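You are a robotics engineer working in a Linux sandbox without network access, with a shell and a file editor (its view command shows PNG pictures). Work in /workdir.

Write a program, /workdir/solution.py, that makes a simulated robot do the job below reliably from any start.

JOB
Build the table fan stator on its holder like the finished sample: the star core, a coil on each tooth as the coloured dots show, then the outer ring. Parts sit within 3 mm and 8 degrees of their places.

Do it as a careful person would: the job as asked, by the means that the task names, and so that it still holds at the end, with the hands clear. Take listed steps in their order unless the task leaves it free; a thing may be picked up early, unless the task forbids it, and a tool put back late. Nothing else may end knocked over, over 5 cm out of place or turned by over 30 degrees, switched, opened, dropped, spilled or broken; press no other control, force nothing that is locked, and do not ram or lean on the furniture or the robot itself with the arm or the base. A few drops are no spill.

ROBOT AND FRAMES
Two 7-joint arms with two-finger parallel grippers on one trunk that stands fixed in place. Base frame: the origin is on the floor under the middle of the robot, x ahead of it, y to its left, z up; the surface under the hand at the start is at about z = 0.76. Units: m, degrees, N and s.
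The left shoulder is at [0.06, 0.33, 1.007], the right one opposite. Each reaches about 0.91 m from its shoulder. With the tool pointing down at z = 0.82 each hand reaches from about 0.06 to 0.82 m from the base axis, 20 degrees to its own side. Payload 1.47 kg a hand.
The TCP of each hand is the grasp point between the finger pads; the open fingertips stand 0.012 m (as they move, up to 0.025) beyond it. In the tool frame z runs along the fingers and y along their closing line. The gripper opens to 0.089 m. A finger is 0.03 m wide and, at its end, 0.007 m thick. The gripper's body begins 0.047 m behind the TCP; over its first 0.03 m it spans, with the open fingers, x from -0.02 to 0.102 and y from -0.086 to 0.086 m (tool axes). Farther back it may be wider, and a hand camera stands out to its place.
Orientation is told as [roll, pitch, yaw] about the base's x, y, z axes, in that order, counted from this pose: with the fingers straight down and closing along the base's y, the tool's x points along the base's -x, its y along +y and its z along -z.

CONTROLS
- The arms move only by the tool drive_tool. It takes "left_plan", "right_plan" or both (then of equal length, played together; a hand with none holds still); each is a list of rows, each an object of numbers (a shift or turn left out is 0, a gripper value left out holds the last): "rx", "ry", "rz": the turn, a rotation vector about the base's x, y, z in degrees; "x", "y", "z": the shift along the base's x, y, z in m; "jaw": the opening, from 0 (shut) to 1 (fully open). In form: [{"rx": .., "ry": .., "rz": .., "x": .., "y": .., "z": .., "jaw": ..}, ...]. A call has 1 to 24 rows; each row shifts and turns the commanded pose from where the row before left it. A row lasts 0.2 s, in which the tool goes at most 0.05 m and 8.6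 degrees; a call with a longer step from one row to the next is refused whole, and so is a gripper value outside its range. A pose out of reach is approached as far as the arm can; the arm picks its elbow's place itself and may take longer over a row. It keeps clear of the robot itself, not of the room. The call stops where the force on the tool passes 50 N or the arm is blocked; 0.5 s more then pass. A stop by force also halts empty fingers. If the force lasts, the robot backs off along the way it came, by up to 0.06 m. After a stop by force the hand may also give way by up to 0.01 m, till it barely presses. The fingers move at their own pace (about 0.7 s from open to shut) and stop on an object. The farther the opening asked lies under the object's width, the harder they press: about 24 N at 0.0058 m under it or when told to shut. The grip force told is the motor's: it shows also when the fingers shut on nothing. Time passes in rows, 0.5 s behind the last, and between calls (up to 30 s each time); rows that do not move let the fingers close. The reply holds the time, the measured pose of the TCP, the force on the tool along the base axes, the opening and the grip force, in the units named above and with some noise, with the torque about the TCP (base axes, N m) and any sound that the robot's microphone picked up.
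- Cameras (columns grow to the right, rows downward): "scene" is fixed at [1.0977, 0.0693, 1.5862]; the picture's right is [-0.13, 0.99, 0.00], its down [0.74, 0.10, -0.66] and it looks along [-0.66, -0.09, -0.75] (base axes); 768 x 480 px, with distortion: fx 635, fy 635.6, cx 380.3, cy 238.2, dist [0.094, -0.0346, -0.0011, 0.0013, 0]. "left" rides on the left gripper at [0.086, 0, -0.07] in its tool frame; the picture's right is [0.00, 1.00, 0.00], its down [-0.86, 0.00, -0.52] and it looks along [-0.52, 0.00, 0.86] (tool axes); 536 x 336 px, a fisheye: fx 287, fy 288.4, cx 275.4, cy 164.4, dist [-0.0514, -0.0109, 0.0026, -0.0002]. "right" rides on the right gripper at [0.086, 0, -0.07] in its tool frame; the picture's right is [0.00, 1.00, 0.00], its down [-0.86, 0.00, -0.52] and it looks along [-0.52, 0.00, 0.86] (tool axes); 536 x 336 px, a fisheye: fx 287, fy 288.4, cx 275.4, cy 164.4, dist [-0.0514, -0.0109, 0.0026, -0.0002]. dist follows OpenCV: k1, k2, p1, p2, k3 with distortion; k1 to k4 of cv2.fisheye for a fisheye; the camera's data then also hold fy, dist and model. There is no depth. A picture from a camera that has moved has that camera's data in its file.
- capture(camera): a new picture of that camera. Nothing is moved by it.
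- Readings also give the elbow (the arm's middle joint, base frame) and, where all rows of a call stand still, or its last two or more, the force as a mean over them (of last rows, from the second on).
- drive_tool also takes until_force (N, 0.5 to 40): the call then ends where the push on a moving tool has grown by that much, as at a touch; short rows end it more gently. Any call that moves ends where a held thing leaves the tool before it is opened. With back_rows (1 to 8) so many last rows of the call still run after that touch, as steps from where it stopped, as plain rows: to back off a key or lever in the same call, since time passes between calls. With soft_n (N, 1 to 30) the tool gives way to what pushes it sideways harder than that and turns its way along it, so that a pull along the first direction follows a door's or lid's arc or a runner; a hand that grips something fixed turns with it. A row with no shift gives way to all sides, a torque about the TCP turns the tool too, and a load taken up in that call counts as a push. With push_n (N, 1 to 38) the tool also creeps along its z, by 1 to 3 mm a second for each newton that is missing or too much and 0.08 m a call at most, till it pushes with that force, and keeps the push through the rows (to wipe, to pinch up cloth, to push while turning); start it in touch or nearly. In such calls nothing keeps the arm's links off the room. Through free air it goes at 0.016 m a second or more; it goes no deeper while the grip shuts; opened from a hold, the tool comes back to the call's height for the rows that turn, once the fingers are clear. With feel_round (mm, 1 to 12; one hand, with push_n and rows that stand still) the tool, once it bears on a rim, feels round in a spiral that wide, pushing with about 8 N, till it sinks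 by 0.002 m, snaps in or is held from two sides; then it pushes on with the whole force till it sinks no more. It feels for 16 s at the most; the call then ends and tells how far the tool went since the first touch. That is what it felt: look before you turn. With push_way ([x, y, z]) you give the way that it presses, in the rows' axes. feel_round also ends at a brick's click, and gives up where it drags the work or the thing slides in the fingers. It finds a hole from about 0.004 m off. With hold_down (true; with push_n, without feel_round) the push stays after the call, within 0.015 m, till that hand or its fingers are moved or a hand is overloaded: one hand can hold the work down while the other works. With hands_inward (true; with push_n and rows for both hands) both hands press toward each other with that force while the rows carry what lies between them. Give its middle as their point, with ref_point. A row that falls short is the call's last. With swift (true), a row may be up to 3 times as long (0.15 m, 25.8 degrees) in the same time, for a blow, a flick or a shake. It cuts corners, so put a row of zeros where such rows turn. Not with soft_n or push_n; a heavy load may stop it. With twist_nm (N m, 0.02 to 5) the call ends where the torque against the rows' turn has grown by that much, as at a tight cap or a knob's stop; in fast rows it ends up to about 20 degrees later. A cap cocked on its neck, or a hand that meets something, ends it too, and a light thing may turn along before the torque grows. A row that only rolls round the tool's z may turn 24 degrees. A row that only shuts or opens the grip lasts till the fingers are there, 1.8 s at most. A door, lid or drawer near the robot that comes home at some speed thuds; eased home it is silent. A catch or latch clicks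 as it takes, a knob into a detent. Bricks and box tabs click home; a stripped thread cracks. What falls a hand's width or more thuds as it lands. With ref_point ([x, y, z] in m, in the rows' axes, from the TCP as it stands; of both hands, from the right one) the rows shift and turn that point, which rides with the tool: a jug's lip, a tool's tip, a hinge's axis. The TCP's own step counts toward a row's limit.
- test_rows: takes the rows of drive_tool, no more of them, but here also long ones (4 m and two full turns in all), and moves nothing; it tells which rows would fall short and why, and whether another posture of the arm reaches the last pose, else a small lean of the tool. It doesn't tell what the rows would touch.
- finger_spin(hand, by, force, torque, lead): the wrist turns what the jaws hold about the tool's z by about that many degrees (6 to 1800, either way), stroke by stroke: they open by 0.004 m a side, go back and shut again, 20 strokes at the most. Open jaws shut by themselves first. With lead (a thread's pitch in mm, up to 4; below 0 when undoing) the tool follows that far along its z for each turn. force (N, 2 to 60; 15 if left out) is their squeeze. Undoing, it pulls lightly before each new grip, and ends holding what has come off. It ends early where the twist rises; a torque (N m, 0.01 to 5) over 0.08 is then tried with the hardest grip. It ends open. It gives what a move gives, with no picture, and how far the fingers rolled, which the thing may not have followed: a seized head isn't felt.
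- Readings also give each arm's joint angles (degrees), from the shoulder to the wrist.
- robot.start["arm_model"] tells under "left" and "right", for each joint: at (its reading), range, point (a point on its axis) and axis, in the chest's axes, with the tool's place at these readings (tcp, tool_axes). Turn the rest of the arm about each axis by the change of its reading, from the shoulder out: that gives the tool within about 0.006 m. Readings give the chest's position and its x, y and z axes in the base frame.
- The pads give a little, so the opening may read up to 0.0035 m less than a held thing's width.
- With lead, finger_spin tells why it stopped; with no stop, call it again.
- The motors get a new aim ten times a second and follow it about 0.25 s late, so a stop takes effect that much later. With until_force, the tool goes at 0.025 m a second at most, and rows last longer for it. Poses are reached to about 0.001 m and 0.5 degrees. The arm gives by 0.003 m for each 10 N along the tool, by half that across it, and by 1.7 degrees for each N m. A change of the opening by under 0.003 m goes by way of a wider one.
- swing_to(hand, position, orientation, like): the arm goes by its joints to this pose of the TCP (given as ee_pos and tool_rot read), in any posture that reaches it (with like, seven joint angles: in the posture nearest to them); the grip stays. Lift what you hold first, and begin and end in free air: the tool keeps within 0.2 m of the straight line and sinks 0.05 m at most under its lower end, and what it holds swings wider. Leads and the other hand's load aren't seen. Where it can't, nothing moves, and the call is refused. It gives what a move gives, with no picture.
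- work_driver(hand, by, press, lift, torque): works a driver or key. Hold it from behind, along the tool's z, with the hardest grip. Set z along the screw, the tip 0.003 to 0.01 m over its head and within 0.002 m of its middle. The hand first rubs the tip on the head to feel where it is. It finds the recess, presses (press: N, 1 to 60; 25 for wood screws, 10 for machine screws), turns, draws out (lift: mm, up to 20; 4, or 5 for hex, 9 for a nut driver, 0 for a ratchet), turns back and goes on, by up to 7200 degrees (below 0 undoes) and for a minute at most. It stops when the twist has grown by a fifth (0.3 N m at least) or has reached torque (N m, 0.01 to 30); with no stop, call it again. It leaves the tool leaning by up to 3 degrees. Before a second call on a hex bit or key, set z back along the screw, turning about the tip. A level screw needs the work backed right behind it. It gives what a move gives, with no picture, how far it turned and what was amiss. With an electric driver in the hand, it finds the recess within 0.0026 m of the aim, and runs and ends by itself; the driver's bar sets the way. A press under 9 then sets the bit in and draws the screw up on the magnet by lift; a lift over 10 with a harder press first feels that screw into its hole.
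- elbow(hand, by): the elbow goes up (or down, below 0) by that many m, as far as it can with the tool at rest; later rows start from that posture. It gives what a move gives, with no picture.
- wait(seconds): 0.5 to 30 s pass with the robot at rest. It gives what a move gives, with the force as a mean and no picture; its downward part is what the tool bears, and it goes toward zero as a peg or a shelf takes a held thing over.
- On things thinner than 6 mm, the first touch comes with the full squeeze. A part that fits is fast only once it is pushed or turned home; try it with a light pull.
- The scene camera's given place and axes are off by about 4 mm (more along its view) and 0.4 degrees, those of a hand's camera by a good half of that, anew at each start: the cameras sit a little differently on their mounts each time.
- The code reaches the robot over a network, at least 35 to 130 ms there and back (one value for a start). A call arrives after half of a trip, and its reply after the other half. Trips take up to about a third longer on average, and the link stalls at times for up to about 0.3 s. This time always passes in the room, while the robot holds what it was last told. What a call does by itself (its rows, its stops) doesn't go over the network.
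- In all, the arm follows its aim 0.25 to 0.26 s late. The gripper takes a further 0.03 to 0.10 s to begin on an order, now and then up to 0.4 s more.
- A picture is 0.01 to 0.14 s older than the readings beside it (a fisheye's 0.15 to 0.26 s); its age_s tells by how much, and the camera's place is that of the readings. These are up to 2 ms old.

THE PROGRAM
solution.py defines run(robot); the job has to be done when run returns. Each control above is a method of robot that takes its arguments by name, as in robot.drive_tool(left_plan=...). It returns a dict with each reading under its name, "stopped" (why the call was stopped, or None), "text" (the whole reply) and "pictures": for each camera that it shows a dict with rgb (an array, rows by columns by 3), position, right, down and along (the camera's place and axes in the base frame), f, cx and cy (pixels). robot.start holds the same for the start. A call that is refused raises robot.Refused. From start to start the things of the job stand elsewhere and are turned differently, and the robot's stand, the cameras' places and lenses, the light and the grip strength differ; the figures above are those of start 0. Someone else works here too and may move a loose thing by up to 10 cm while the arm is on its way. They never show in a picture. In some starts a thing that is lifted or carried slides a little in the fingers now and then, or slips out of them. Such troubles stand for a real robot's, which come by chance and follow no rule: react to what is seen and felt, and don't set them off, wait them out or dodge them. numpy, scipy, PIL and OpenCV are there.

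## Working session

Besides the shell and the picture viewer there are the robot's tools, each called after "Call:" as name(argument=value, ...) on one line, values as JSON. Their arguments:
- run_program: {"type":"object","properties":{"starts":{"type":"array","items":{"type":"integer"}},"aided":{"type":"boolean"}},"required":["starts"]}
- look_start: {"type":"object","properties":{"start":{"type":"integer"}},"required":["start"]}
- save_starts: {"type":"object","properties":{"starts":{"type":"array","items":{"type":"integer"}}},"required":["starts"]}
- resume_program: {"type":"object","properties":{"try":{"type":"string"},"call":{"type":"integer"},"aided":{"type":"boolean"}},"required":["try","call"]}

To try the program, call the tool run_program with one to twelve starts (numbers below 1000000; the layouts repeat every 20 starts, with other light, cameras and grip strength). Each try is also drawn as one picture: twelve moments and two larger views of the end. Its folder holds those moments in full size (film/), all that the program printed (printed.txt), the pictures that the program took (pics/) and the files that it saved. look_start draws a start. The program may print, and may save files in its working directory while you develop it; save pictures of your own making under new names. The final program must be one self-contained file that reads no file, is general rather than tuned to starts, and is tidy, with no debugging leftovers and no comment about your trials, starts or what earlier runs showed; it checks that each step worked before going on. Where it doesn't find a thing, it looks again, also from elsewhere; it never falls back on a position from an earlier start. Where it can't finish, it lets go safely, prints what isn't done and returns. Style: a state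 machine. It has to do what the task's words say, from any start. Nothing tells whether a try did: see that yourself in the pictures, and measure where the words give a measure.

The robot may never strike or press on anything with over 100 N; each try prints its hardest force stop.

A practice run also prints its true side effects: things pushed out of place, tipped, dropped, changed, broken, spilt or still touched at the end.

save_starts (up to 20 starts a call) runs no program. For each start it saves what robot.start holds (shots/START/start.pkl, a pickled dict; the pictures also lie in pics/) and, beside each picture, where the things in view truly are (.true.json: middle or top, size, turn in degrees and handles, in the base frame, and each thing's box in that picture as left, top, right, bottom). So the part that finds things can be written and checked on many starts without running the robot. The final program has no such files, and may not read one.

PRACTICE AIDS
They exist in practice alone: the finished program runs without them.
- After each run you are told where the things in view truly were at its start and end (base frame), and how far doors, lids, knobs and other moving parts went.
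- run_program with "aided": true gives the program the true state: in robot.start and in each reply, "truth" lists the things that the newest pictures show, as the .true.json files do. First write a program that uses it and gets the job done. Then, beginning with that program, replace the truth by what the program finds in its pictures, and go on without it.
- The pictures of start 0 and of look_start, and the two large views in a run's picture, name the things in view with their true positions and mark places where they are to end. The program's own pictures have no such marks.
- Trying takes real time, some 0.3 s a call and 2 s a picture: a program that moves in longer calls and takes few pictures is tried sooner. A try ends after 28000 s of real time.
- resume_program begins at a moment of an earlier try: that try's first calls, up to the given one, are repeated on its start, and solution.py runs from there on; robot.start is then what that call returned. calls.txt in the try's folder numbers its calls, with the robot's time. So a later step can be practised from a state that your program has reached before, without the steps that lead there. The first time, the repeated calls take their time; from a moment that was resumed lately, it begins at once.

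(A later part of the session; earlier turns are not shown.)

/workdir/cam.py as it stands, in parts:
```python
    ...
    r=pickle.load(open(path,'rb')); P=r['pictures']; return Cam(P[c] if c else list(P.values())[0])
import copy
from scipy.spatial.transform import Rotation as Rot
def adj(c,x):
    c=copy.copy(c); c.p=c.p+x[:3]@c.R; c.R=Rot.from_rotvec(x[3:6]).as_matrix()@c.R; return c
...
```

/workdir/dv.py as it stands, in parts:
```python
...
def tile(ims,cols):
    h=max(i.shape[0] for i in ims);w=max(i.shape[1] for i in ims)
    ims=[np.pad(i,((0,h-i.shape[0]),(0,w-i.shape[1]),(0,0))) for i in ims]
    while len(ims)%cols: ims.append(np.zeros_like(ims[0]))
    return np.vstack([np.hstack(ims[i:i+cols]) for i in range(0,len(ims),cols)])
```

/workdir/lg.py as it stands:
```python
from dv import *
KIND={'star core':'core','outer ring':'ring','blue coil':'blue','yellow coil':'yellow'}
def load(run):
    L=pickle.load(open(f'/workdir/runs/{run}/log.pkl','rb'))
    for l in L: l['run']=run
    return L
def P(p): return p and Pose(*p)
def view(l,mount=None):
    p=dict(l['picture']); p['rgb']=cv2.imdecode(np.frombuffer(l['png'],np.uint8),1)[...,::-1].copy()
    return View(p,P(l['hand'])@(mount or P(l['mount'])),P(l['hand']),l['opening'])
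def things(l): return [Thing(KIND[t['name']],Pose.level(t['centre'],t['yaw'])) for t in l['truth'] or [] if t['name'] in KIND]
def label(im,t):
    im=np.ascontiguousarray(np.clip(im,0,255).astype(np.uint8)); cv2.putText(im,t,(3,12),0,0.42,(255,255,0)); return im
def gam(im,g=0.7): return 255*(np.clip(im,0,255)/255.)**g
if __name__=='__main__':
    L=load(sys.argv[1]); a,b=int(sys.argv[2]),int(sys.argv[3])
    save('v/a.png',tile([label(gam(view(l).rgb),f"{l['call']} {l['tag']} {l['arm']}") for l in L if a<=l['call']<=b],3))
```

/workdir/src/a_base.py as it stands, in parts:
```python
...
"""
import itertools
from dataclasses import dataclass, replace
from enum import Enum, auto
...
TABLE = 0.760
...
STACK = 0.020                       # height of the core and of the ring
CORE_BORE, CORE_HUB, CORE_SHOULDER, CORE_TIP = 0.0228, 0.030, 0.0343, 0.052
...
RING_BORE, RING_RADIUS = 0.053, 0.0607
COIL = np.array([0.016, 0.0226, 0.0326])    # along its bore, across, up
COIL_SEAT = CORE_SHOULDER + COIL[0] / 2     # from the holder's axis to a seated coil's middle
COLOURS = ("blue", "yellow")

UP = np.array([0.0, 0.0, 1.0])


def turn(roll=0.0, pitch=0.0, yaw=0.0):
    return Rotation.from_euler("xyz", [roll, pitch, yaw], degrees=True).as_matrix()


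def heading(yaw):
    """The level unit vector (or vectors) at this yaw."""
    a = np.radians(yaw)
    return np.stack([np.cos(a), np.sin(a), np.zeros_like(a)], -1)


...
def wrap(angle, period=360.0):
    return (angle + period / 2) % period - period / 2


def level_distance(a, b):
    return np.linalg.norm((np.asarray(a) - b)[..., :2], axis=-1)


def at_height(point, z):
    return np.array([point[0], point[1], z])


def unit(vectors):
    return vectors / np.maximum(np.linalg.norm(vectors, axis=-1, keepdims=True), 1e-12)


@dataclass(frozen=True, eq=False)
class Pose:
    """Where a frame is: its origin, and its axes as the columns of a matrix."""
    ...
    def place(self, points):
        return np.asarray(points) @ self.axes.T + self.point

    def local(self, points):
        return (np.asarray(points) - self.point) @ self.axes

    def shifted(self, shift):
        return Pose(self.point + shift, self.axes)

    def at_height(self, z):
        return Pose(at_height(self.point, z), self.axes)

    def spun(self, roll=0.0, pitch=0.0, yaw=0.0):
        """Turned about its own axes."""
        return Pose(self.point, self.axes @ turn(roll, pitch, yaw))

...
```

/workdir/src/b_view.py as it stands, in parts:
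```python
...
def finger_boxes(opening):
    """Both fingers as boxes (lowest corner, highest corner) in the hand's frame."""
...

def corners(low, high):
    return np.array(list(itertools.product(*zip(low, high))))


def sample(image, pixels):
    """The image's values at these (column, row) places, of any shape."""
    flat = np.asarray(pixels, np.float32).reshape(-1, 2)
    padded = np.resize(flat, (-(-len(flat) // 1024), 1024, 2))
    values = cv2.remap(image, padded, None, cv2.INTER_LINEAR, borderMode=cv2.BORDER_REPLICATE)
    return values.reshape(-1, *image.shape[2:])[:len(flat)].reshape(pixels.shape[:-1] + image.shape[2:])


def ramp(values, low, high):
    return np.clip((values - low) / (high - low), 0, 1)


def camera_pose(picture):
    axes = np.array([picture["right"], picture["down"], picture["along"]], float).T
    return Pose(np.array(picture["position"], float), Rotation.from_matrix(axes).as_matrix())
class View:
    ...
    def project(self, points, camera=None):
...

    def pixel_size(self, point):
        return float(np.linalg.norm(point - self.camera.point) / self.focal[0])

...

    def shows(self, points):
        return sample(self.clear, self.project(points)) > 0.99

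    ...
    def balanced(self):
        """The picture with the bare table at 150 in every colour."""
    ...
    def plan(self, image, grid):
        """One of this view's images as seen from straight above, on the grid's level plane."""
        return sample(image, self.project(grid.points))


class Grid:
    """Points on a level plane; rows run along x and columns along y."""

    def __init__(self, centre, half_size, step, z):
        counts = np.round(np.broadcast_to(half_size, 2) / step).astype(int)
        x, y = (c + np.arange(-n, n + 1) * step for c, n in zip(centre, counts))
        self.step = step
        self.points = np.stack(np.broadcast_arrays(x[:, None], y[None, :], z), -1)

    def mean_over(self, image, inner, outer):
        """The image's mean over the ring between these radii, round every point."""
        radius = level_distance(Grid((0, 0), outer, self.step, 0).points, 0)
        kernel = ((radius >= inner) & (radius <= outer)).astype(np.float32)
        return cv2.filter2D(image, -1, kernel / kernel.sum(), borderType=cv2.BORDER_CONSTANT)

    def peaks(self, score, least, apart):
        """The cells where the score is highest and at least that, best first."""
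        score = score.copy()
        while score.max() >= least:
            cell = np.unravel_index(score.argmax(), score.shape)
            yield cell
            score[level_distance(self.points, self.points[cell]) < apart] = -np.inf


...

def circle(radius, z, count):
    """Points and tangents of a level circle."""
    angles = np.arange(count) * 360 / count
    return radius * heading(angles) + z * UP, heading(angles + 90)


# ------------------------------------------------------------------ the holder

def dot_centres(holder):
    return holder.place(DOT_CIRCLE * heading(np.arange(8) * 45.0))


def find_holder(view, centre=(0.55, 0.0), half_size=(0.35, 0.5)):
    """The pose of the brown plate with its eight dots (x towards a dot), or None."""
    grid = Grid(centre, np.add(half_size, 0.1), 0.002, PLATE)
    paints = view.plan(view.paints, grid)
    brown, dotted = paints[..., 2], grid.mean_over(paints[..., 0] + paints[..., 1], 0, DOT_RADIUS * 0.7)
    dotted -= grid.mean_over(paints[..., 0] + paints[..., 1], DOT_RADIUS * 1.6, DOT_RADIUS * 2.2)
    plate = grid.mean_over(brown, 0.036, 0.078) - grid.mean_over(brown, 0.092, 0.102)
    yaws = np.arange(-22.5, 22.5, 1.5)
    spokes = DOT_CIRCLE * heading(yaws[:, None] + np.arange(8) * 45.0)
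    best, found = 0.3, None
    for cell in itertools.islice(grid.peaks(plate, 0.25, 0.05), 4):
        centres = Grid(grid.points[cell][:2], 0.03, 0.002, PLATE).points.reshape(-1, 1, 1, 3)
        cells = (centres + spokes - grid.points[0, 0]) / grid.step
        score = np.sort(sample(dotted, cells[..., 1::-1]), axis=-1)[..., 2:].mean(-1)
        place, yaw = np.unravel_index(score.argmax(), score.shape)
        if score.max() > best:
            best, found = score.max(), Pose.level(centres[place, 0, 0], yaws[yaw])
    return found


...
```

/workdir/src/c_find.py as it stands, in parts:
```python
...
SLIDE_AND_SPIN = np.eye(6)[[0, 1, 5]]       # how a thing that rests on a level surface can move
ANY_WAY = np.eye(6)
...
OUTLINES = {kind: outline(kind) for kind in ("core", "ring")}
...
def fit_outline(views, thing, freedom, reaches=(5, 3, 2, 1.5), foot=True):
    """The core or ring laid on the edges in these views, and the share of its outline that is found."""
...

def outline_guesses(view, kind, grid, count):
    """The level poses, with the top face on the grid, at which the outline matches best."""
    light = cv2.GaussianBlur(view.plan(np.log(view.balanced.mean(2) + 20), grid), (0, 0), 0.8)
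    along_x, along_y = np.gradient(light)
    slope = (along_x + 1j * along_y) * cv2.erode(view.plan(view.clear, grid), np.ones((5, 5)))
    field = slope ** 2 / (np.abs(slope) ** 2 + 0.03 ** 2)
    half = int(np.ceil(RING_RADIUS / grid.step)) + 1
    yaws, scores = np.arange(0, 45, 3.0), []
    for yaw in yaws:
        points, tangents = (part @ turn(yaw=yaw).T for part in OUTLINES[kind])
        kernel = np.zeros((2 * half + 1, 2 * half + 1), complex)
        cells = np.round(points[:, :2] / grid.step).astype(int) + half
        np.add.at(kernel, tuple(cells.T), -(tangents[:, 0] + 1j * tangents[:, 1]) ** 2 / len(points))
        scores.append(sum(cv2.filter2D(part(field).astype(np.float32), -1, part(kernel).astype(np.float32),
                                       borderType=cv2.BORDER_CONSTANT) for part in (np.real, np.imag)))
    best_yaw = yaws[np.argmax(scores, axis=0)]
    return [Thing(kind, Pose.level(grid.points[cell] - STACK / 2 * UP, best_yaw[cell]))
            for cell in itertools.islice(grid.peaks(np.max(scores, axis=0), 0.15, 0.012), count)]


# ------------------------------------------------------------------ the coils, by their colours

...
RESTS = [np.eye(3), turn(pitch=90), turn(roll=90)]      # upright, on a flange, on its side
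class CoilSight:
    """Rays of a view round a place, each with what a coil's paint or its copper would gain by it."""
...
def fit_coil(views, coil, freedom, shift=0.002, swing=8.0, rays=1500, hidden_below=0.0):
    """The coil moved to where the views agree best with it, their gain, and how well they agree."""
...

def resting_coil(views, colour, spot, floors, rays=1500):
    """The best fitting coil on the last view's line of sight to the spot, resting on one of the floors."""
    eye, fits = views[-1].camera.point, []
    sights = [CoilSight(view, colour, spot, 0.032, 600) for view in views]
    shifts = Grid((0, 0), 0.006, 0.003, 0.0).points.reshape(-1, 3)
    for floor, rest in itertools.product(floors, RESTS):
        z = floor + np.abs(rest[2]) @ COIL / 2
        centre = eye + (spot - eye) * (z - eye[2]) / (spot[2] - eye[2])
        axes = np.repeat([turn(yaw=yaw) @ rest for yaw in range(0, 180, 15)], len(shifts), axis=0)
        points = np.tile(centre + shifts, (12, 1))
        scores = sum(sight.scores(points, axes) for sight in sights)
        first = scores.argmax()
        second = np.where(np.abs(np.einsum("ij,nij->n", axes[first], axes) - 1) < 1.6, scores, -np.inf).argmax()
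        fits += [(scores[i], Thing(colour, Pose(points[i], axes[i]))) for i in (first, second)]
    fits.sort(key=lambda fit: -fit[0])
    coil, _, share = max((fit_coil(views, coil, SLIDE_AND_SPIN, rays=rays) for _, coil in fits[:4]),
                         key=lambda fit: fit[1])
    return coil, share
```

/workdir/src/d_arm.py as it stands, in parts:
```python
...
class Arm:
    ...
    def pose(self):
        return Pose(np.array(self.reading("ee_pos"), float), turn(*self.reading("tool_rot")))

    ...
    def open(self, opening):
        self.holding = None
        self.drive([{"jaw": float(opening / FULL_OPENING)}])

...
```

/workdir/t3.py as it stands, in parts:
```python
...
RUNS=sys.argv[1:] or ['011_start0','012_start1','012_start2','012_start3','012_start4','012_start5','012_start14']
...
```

View /workdir/v/a.png

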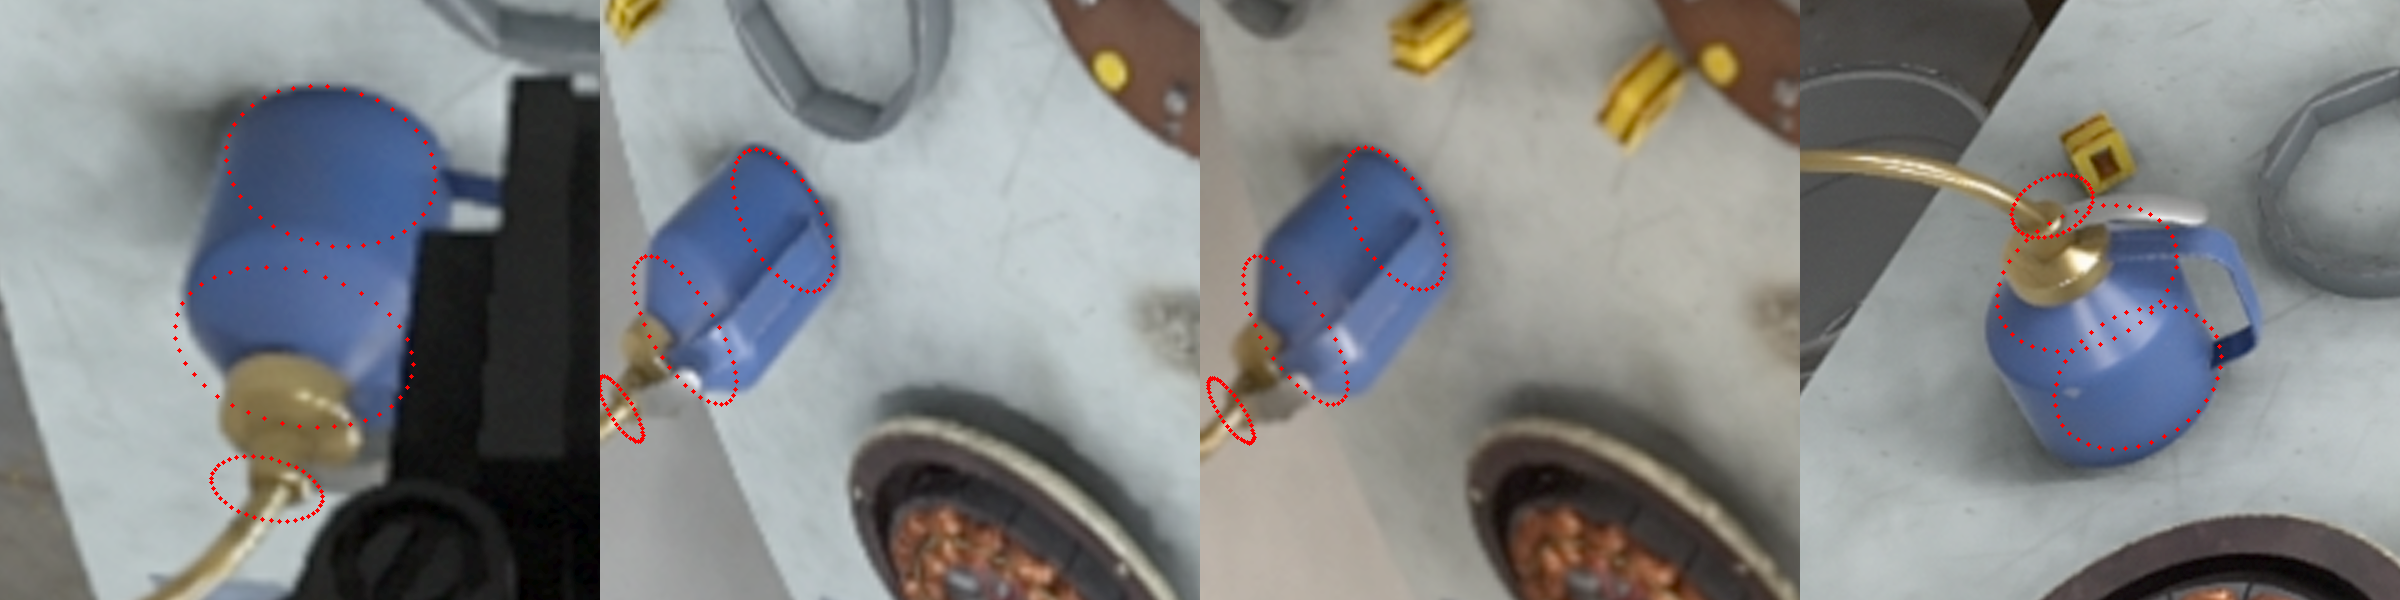

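```bash
cd /workdir && cp -r src src_old && python3 - <<'E'
p='/workdir/src/a_base.py'; s=open(p).read()
s=s.replace("import itertools\n","import copy\nimport itertools\n")
s=s.replace('''COLOURS = ("blue", "yellow")
''','''COLOURS = ("blue", "yellow")

SAMPLE_TOP, BOARD_TOP, BOARD_RADIUS = TABLE + 0.047, TABLE + 0.014, 0.085
CAN_TOP, CAN_RADIUS = TABLE + 0.100, 0.040
''')
a=s.index('@dataclass(frozen=True, eq=False)\nclass Thing')
s=s[:a]+'''class Trust(Enum):
    GUESSED = auto()                # somewhere about there, lying anyhow
    SEEN = auto()                   # stands on the table
    EXAMINED = auto()               # measured from several sides


@dataclass(frozen=True, eq=False)
class Thing:
    """A part: "core", "ring" or a coil's colour. Its x runs along a tooth, a flat's normal or the bore."""
    kind: str
    pose: Pose
    trust: Trust = Trust.SEEN

    @property
    def is_coil(self):
        return self.kind in COLOURS

    @property
    def name(self):
        return f"{self.kind} coil" if self.is_coil else self.kind

    @property
    def half_size(self):
        radius = CORE_TIP if self.kind == "core" else RING_RADIUS
        return COIL / 2 if self.is_coil else np.array([radius, radius, STACK / 2])

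    @property
    def foot(self):
        """The height of its lowest point."""
        x, y, z = np.abs(self.pose.axes[2]) * self.half_size
        return self.pose.point[2] - z - (x + y if self.is_coil else np.hypot(x, y))

    def standing_at(self, z):
        return self.pose.shifted((z - self.foot) * UP)

    def box(self, margin=0.0):
        return self.pose.place(corners(-self.half_size - margin, self.half_size + margin))

    def likenesses(self):
        """The poses in which it looks just the same."""
        if self.is_coil:
            return [self.pose.spun(roll, 0, yaw) for roll in (0, 180) for yaw in (0, 180)]
        return [self.pose.spun(yaw=yaw) for yaw in range(0, 360, 45)]

    def likeness_to(self, pose):
        return max(self.likenesses(), key=lambda likeness: (likeness.axes * pose.axes).sum())


'''
s=s.replace('''@dataclass(frozen=True, eq=False)
class Pose:''','''def corners(low, high):
    return np.array(list(itertools.product(*zip(low, high))))


def circle(radius, z, count):
    """Points and tangents of a level circle."""
    angles = np.arange(count) * 360 / count
    return radius * heading(angles) + z * UP, heading(angles + 90)


def shortest_turn(a, b):
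    """The turn that takes one unit vector to another."""
    axis = np.cross(a, b)
    return Rotation.from_rotvec(unit(axis) * np.arctan2(np.linalg.norm(axis), a @ b)).as_matrix()


@dataclass(frozen=True, eq=False)
class Pose:''')
open(p,'w').write(s)

p='/workdir/src/b_view.py'; s=open(p).read()
s=s.replace('''def corners(low, high):
    return np.array(list(itertools.product(*zip(low, high))))


''','')
s=s.replace('''def circle(radius, z, count):
    """Points and tangents of a level circle."""
    angles = np.arange(count) * 360 / count
    return radius * heading(angles) + z * UP, heading(angles + 90)


''','')
a=s.index('    def pixel_size'); b=s.index('    def shows(')
s=s[:a]+'''    def apart(self, point, other):
        """How far the point lies beside the line of sight to the other."""
        return np.linalg.norm(np.cross(point - other, unit(other - self.camera.point)))

    def outside(self, shapes):
        """A mask that is 0 on these convex shapes, each given by points, and 1 elsewhere."""
        mask = np.ones(self.rgb.shape[:2], np.uint8)
        for points in shapes:
            if self.camera.local(points)[:, 2].min() > 0:
                cv2.fillConvexPoly(mask, cv2.convexHull(np.round(self.project(points)).astype(np.int32)), 0)
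        return mask.astype(np.float32)

    @cached_property
    def clear(self):
        """1 where the picture shows the room, 0 on the hand's own fingers and on its border."""
        fingers = finger_boxes(self.opening) if self.hand else []
        mask = self.outside(self.hand.place(corners(low - 0.001, high + 0.001)) for low, high in fingers)
        return np.pad(mask[2:-2, 2:-2], 2)

    def without(self, shapes):
        """The same view with these shapes blanked out."""
        mask, paints = self.outside(shapes), self.paints
        view = copy.copy(self)
        view.clear, view.paints = self.clear * mask, paints * mask[..., None]
        return view

'''+s[b:]
s=s.replace('''    """Points on a level plane; rows run along x and columns along y."""

    def __init__(self, centre, half_size, step, z):
        counts = np.round(np.broadcast_to(half_size, 2) / step).astype(int)
        x, y = (c + np.arange(-n, n + 1) * step for c, n in zip(centre, counts))
        self.step = step
        self.points = np.stack(np.broadcast_arrays(x[:, None], y[None, :], z), -1)
''','''    """Points on a plane, level unless it is given a lean; rows run along x and columns along y."""

    def __init__(self, centre, half_size, step, z, lean=np.eye(3)):
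        x, y = (np.arange(-n, n + 1) * step for n in np.round(np.broadcast_to(half_size, 2) / step))
        self.step, self.lean = step, lean
        self.points = np.stack(np.broadcast_arrays(x[:, None], y[None, :], 0), -1) @ lean.T + at_height(centre, z)
''')
s=s.replace("on the grid's level plane","on the grid's plane")
s=s.replace("Grid(grid.points[cell][:2], 0.03","Grid(grid.points[cell], 0.03")
s+='''# ------------------------------------------------------------------ the sample and the oil can

def find_sample(view, centre, half_size):
    """Where the finished sample's wreath of blue and yellow coils stands, or None."""
    grid = Grid(centre, np.add(half_size, 0.06), 0.003, SAMPLE_TOP - 0.004)
    blue, yellow, _ = np.moveaxis(view.plan(view.paints, grid), -1, 0)
    wreath = 2 * np.sqrt(np.abs(grid.mean_over(blue, 0.034, 0.052) * grid.mean_over(yellow, 0.034, 0.052)))
    score = wreath - grid.mean_over(blue + yellow, 0.058, 0.075) - grid.mean_over(blue + yellow, 0, 0.024)
    return next((grid.points[cell] for cell in grid.peaks(score, 0.3, 0.1)), None)


def find_can(view, centre, half_size):
    """Where the oil can's big blue body stands, or None."""
    grid = Grid(centre, np.add(half_size, 0.1), 0.004, TABLE + 0.045)
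    score = grid.mean_over(view.plan(view.paints[..., 0], grid), 0, 0.055)
    return next((grid.points[cell] for cell in grid.peaks(score, 0.4, 0.1)), None)


'''
open(p,'w').write(s)

p='/workdir/src/c_find.py'; s=open(p).read()
a=s.index('def outline_guesses'); b=s.index('# ------------------------------------------------------------------ the coils')
s=s[:a]+'''def outline_guesses(views, kind, grid, count):
    """The poses, with the top face on the grid, at which the outline matches best; each with its score."""
    field = 0
    for view in views:
        light = cv2.GaussianBlur(view.plan(np.log(view.balanced.mean(2) + 20), grid), (0, 0), 0.8)
        along_x, along_y = np.gradient(light)
        slope = (along_x + 1j * along_y) * cv2.erode(view.plan(view.clear, grid), np.ones((5, 5)))
        field = field + slope ** 2 / (np.abs(slope) ** 2 + 0.03 ** 2) / len(views)
    half = int(np.ceil(RING_RADIUS / grid.step)) + 1
    yaws, scores = np.arange(0, 45, 3.0), []
    for yaw in yaws:
        points, tangents = (part @ turn(yaw=yaw).T for part in OUTLINES[kind])
        kernel = np.zeros((2 * half + 1, 2 * half + 1), complex)
        cells = np.round(points[:, :2] / grid.step).astype(int) + half
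        np.add.at(kernel, tuple(cells.T), -(tangents[:, 0] + 1j * tangents[:, 1]) ** 2 / len(points))
        scores.append(sum(cv2.filter2D(part(field).astype(np.float32), -1, part(kernel).astype(np.float32),
                                       borderType=cv2.BORDER_CONSTANT) for part in (np.real, np.imag)))
    score, yaw = np.max(scores, axis=0), yaws[np.argmax(scores, axis=0)]
    return [(score[cell], Thing(kind, Pose(grid.points[cell] - STACK / 2 * grid.lean[:, 2], grid.lean).spun(yaw=yaw[cell])))
            for cell in itertools.islice(grid.peaks(score, 0.12, 0.012), count)]


def best_fit(fits):
    return max(fits, key=lambda fit: fit[1], default=(None, 0.0))


def find_outline(view, kind, centre, half_size):
    """The core or ring that lies flat on the table in that area, and how well it fits."""
    grid = Grid(centre, np.add(half_size, RING_RADIUS), 0.0015, TABLE + STACK)
    return best_fit(fit_outline([view], guess, SLIDE_AND_SPIN) for _, guess in outline_guesses([view], kind, grid, 3))


def examine_outline(views, kind, centre):
    """The core or ring near there, at any height and lean, and how well it fits."""
    fits = []
    for tilt, count in ((0, 1), (10, 6), (20, 10)):
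        leans = [shortest_turn(UP, turn(pitch=tilt, yaw=yaw)[:, 2]) for yaw in np.arange(count) * 360 / count]
        guesses = [guess for lean in leans for z in TABLE + STACK + np.arange(0, 0.046, 0.009 if tilt else 0.005)
                   for guess in outline_guesses(views, kind, Grid(centre, 0.12, 0.002, z, lean), 1)]
        fits += [fit_outline(views, guess, ANY_WAY, reaches=(7, 5, 3, 2, 1.5))
                 for _, guess in sorted(guesses, key=lambda guess: -guess[0])[:4]]
        if best_fit(fits)[1] > 0.55:
            break
    return best_fit(fits)


'''+s[b:]
s=s.replace('''def resting_coil(views, colour, spot, floors, rays=1500):''','@@')
s=s[:s.index('@@')]+'''def resting_coil(view, colour, spot):
    """The best fitting coil that rests on the table on the line of sight to the spot, and how well it fits."""
    eye, guesses = view.camera.point, []
    sight = CoilSight(view, colour, spot, 0.034, 700)
    shifts = Grid((0, 0), 0.006, 0.003, 0.0).points.reshape(-1, 3)
    for rest in RESTS:
        z = TABLE + np.abs(rest[2]) @ COIL / 2
        points = np.tile(eye + (spot - eye) * (z - eye[2]) / (spot[2] - eye[2]) + shifts, (12, 1))
        yaws = np.repeat(np.arange(0, 180, 15), len(shifts))
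        axes = Rotation.from_euler("z", yaws[:, None], degrees=True).as_matrix() @ rest
        scores = sight.scores(points, axes)
        first = scores.argmax()
        second = np.where(np.abs(wrap(yaws - yaws[first], 180)) > 40, scores, -np.inf).argmax()
        guesses += [(scores[i], Thing(colour, Pose(points[i], axes[i]))) for i in (first, second)]
    guesses.sort(key=lambda guess: -guess[0])
    coil, _, share = best_fit(fit_coil([view], coil, SLIDE_AND_SPIN) for _, coil in guesses[:4])
    return coil, share


def find_coils(view, centre, half_size):
    """The coils in that area, taken to rest on the table, each with how well it fits."""
    grid = Grid(centre, half_size, 0.002, TABLE + COIL[2] / 2)
    for index, colour in enumerate(COLOURS):
        rest = view
        for _ in range(8):
            paint = grid.mean_over(rest.plan(rest.paints[..., index], grid), 0, 0.013)
            if paint.max() < 0.22:
                break
            spot = grid.points[np.unravel_index(paint.argmax(), paint.shape)]
            coil, share = resting_coil(rest, colour, spot)
            rest = rest.without([coil.box(0.0015), spot + circle(0.008, 0, 8)[0]])
            yield coil, share


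def examine_coil(views, colour, centre):
    """The coil near there, at any height and lying any way, and how well it fits."""
    def painted(z):
        grid = Grid(centre, 0.07, 0.002, z)
        paint = np.mean([view.plan(view.paints[..., COLOURS.index(colour)], grid) for view in views], axis=0)
        score = grid.mean_over(paint ** 2, 0, 0.013)
        return grid.points[np.unravel_index(score.argmax(), score.shape)], score.max()

    spot, score = best_fit(map(painted, TABLE + np.arange(0.008, 0.07, 0.004)))
    if score < 0.04:
        return None, 0.0
    sights = [CoilSight(view, colour, spot, 0.03, 500) for view in views]
    axes = Rotation.random(600, np.random.default_rng(0)).as_matrix()
    guesses = []
    for point in spot - np.outer((0.0, 0.005, 0.010), UP):
        scores = sum(sight.scores(np.tile(point, (len(axes), 1)), axes) for sight in sights)
        guesses += [(scores[i], Thing(colour, Pose(point, axes[i]))) for i in np.argsort(-scores)[:20]]
    unlike = []
    for _, coil in sorted(guesses, key=lambda guess: -guess[0]):
        if all((coil.likeness_to(other.pose).axes * other.pose.axes).sum() < 2.7 for other in unlike):
            unlike.append(coil)
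    coil = best_fit(fit_coil(views, coil, ANY_WAY, 0.003, 14.0, rays=700) for coil in unlike[:6])[0]
    coil, _, share = fit_coil(views, coil, ANY_WAY, 0.001, 5.0, rays=2000)
    return Thing(colour, max(coil.likenesses(), key=lambda pose: pose.axes[2, 2])), share


'''
open(p,'w').write(s)
E
cat > t10.py <<'E'
from t3 import *
def area(l,H): 
    side=1 if l['arm']=='left' else -1
    return H+(-0.01,side*0.18,0),(0.19,0.28)
for run in RUNS:
    L=load(run)
    for l in L:
        if l['tag'] in('calibrate','survey') and l['hand'][0][2]>1.0:
            v=view(l); H=P(l['holder']); c,hs=area(l,H.point); t0=time.time()
            sm=find_sample(v,c,hs); cn=find_can(v,c,hs)
            sh=[d+circle(0.008,0,12)[0] for d in dot_centres(H)]
            if sm is not None: sh.append(np.concatenate([at_height(sm,0)+circle(0.064,z,24)[0] for z in (BOARD_TOP,SAMPLE_TOP)]))
            cc=H.point+(0.156,-0.266,0); sh.append(np.concatenate([at_height(cc,0)+circle(r,z,24)[0] for r,z in ((0.05,TABLE),(0.07,TABLE+0.03),(0.07,CAN_TOP))]))
            b=v.without(sh); G=things(l)
            print(run,l['call'],l['arm'],'sample',sm is not None and ((sm-H.point)[:2]*1000).round(),'can',cn is not None and ((cn-H.point)[:2]*1000).round())
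            o=''; used=set()
            for t,s in list(find_coils(b,c,hs))+[find_outline(b,k,c,hs) for k in ('core','ring')]:
                if t is None: continue
                g=min([g for g in G if g.kind==t.kind] or G,key=lambda g:level_distance(g.pose.point,t.pose.point)); used.add(id(g))
                d=level_distance(g.pose.point,t.pose.point)*1000
                o+=f"  {t.kind[0]} {d:.0f}mm {wrap(t.pose.yaw-g.pose.yaw,180 if t.is_coil else 45):.0f} t{t.pose.tilt:.0f} s{s:.2f}"+(f" @{(t.pose.point-H.point)[:2].round(2)} vis{v.shows(t.box()).mean():.1f}" if d>5 else '')+' |'
            print(o,'missed',[(g.kind,(g.pose.point-H.point)[:2].round(2).tolist()) for g in G if id(g) not in used and abs(g.pose.point[1]-c[1])<hs[1]],f'{time.time()-t0:.1f}s')
E
python3 t10.py
```

```text
011_start0 20 right sample False can False
  b 2mm 22 t0 s0.09 |  b 1mm 2 t0 s0.17 |  y 0mm -8 t0 s0.36 |  y 1mm 5 t0 s0.39 |  y 1mm -3 t0 s0.32 |  y 0mm 3 t0 s0.19 |  c 2mm -0 t0 s0.82 |  r 1mm 1 t0 s0.77 | missed [] 3.2s
011_start0 39 left sample [ 23. 321.] can False
  b 1mm 6 t0 s0.14 |  b 0mm 1 t0 s0.24 |  b 1mm -3 t0 s0.07 |  b 4mm 10 t0 s0.02 |  y 6mm 71 t90 s0.29 @[-0.12 -0.09] vis1.0 |  y 0mm -6 t90 s0.31 |  c 0mm -0 t0 s0.86 |  r 294mm 10 t0 s0.35 @[-0.03 -0.02] vis1.0 | missed [] 2.2s
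011_start0 235 right sample [-4. -6.] can False
  y 1mm 4 t0 s0.42 |  c 404mm 2 t0 s0.20 @[-0.13 -0.38] vis1.0 |  r 0mm 0 t0 s0.75 | missed [('blue', [0.04, -0.0]), ('blue', [0.0, -0.04]), ('blue', [-0.04, -0.0]), ('blue', [0.0, 0.04]), ('yellow', [0.03, 0.03]), ('yellow', [0.03, -0.03]), ('yellow', [-0.03, -0.03])] 1.6s
011_start0 239 left sample [ 23. 321.] can False
  b 13mm 11 t90 s0.31 @[0.01 0.03] vis1.0 |  b 26mm 77 t90 s-0.02 @[ 0.01 -0.07] vis1.0 |  b 28mm -82 t90 s-0.01 @[ 0.07 -0.01] vis1.0 |  b 10mm 9 t90 s0.21 @[-0.04 -0.01] vis1.0 |  y 17mm 25 t0 s0.37 @[-0.03 -0.05] vis1.0 |  y 19mm 1 t90 s0.36 @[0.05 0.02] vis1.0 |  y 23mm 72 t90 s-0.07 @[ 0.05 -0.05] vis1.0 |  c 15mm 21 t0 s0.40 @[ 0.01 -0.01] vis1.0 |  r 295mm 10 t0 s0.56 @[ 0.01 -0.01] vis1.0 | missed [] 2.5s
011_start0 256 right sample [-4. -6.] can False
  y 1mm 4 t0 s0.40 |  c 370mm -20 t0 s0.22 @[ 0.04 -0.37] vis1.0 |  r 0mm 1 t0 s0.69 | missed [('blue', [0.04, -0.0]), ('blue', [0.0, -0.04]), ('blue', [-0.04, -0.0]), ('blue', [0.0, 0.04]), ('yellow', [0.03, 0.03]), ('yellow', [0.03, -0.03]), ('yellow', [-0.03, -0.03])] 1.6s
011_start0 260 left sample [ 23. 321.] can False
  b 12mm 12 t90 s0.35 @[0.01 0.03] vis1.0 |  b 24mm 81 t90 s0.00 @[ 0.01 -0.06] vis1.0 |  b 27mm -77 t90 s-0.02 @[ 0.07 -0.01] vis1.0 |  b 5mm 0 t0 s0.27 @[-0.04 -0.  ] vis1.0 |  y 17mm 29 t0 s0.39 @[-0.02 -0.05] vis1.0 |  y 14mm 12 t0 s0.38 @[0.04 0.02] vis1.0 |  y 24mm -82 t90 s-0.05 @[ 0.05 -0.05] vis1.0 |  c 16mm -22 t0 s0.49 @[ 0.01 -0.01] vis1.0 |  r 295mm 9 t0 s0.51 @[ 0.01 -0.01] vis1.0 | missed [] 2.5s
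012_start1 20 right sample False can False
  b 1mm -8 t0 s0.19 |  b 0mm -0 t0 s0.25 |  b 1mm -5 t0 s0.06 |  y 1mm -0 t0 s0.35 |  y 1mm -1 t0 s0.60 |  y 2mm -2 t0 s0.29 |  y 4mm -0 t0 s0.35 |  c 286mm 21 t0 s0.34 @[ 0.03 -0.1 ] vis1.0 |  r 0mm -0 t0 s0.95 | missed [] 2.7s
012_start1 39 left sample [ 35. 324.] can False
  b 0mm 2 t0 s0.46 |  b 1mm 1 t0 s0.14 |  b 1mm 0 t0 s0.36 |  y 1mm -4 t0 s0.44 |  y 2mm -23 t0 s0.44 |  c 0mm -0 t0 s0.85 |  r 26mm 21 t0 s0.47 @[ 0.02 -0.16] vis1.0 | missed [] 2.1s
012_start2 20 right sample False can False
  b 0mm -6 t0 s-0.00 |  b 1mm -4 t0 s-0.01 |  y 1mm -7 t0 s0.44 |  y 0mm -1 t0 s0.40 |  y 1mm -5 t0 s0.21 |  y 1mm -5 t0 s0.47 |  c 85mm 15 t0 s0.30 @[-0.02  0.09] vis1.0 |  r 1mm -0 t0 s0.92 | missed [] 2.4s
012_start2 39 left sample [ 32. 324.] can False
  b 0mm -3 t0 s0.23 |  b 0mm 3 t0 s0.06 |  b 0mm 1 t0 s0.32 |  b 1mm 2 t0 s0.14 |  y 0mm 2 t0 s0.60 |  y 0mm -1 t0 s0.35 |  c 0mm 0 t0 s0.89 |  r 210mm 15 t0 s0.33 @[-0.03 -0.01] vis1.0 | missed [] 2.4s
012_start2 270 right sample [-4. -6.] can False
  c 107mm 9 t0 s0.30 @[-0.02 -0.1 ] vis1.0 |  r 0mm -0 t0 s0.93 | missed [('blue', [0.0, -0.04]), ('blue', [0.0, 0.04]), ('blue', [0.04, 0.0]), ('blue', [-0.04, 0.0]), ('yellow', [0.03, 0.03]), ('yellow', [-0.03, 0.03]), ('yellow', [-0.03, -0.03]), ('yellow', [0.03, -0.03])] 1.7s
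012_start2 274 left sample [ 32. 324.] can False
  b 5mm -1 t0 s0.32 @[0.   0.04] vis1.0 |  b 18mm -20 t90 s-0.04 @[ 0.01 -0.06] vis1.0 |  b 26mm -75 t90 s-0.04 @[ 0.07 -0.01] vis1.0 |  b 5mm -0 t0 s0.38 @[-0.04 -0.  ] vis1.0 |  y 6mm 3 t0 s0.57 @[-0.03  0.03] vis1.0 |  y 16mm 3 t90 s0.39 @[0.04 0.02] vis1.0 |  y 20mm -4 t90 s0.38 @[-0.02 -0.05] vis1.0 |  y 23mm -58 t90 s-0.12 @[ 0.05 -0.05] vis1.0 |  c 15mm 20 t0 s0.56 @[ 0.01 -0.01] vis1.0 |  r 26mm -16 t0 s0.51 @[-0.01 -0.14] vis1.0 | missed [] 2.5s
012_start3 20 right sample False can False
  y 1mm 5 t0 s0.48 |  y 8mm -6 t90 s0.20 @[ 0.11 -0.05] vis1.0 |  y 3mm -4 t0 s0.22 |  y 1mm -3 t0 s0.14 |  c 2mm -0 t0 s0.90 |  r 1mm 1 t0 s0.83 | missed [] 2.0s
012_start3 39 left sample [ 32. 324.] can False
  b 1mm 1 t0 s0.39 |  b 1mm -0 t0 s0.41 |  b 1mm 1 t0 s0.13 |  b 0mm 1 t0 s0.16 |  y 2mm 1 t0 s0.61 |  y 1mm 1 t0 s0.27 |  c 1mm -0 t0 s0.85 |  r 176mm 17 t0 s0.36 @[-0.03 -0.02] vis1.0 | missed [] 2.5s
012_start4 20 right sample False can [ 142. -268.]
  b 1mm -8 t0 s-0.10 |  b 0mm 1 t0 s0.24 |  b 0mm 2 t0 s0.07 |  y 1mm 11 t0 s0.42 |  y 0mm 2 t0 s0.37 |  y 0mm 1 t0 s0.36 |  y 1mm 6 t0 s0.19 |  c 2mm -0 t0 s0.86 |  r 1mm 1 t0 s0.91 | missed [] 2.7s
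012_start4 39 left sample [ 35. 324.] can False
  b 1mm 8 t0 s0.40 |  b 1mm 2 t0 s0.10 |  b 1mm -1 t0 s0.17 |  y 1mm 4 t0 s0.49 |  y 1mm 1 t0 s0.38 |  c 1mm -0 t0 s0.84 |  r 191mm 6 t0 s0.30 @[-0.03 -0.01] vis1.0 | missed [] 2.2s
012_start5 20 right sample False can False
  b 0mm 12 t0 s0.10 |  b 1mm 4 t0 s0.09 |  y 1mm -1 t0 s0.28 |  y 1mm 0 t0 s0.25 |  y 1mm 6 t0 s0.18 |  c 154mm -11 t0 s0.26 @[0.04 0.02] vis1.0 |  r 1mm 0 t0 s0.84 | missed [] 2.3s
012_start5 39 left sample [ 32. 324.] can False
  b 0mm 0 t0 s0.26 |  b 0mm 10 t0 s-0.02 |  b 1mm 3 t0 s0.04 |  b 3mm -23 t0 s0.38 |  y 1mm -0 t0 s0.29 |  c 1mm 0 t0 s0.84 |  r 25mm -13 t0 s0.45 @[-0.01 -0.15] vis1.0 | missed [] 2.3s
012_start5 53 left sample [ 32. 324.] can False
  b 1mm 4 t0 s-0.01 |  b 1mm 2 t0 s0.25 |  b 1mm 2 t0 s0.04 |  b 0mm -14 t0 s0.40 |  y 0mm -1 t0 s0.33 |  c 1mm -0 t0 s0.79 |  r 24mm -12 t0 s0.48 @[-0.01 -0.15] vis1.0 | missed [] 2.3s
012_start5 57 right sample False can False
  b 1mm 13 t0 s0.07 |  b 1mm 3 t0 s0.14 |  y 1mm 1 t0 s0.25 |  y 1mm -5 t0 s0.28 |  y 1mm 7 t0 s0.20 |  c 2mm -0 t0 s0.85 |  r 1mm 0 t0 s0.85 | missed [] 2.0s
012_start14 20 right sample False can False
  b 0mm -1 t0 s0.26 |  y 0mm 1 t0 s0.21 |  y 2mm -2 t0 s0.30 |  c 1mm 0 t0 s0.92 |  r 1mm -0 t0 s0.90 | missed [('yellow', [-0.12, 0.02])] 1.8s
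012_start14 39 left sample [ 35. 324.] can False
  b 0mm 1 t0 s0.18 |  b 2mm 2 t0 s0.06 |  b 1mm -2 t0 s0.08 |  y 0mm 2 t0 s0.25 |  y 1mm 11 t0 s0.53 |  y 1mm 0 t0 s0.24 |  c 0mm 0 t0 s0.84 |  r 195mm -20 t0 s0.31 @[-0.02 -0.02] vis1.0 | missed [] 2.4s
```

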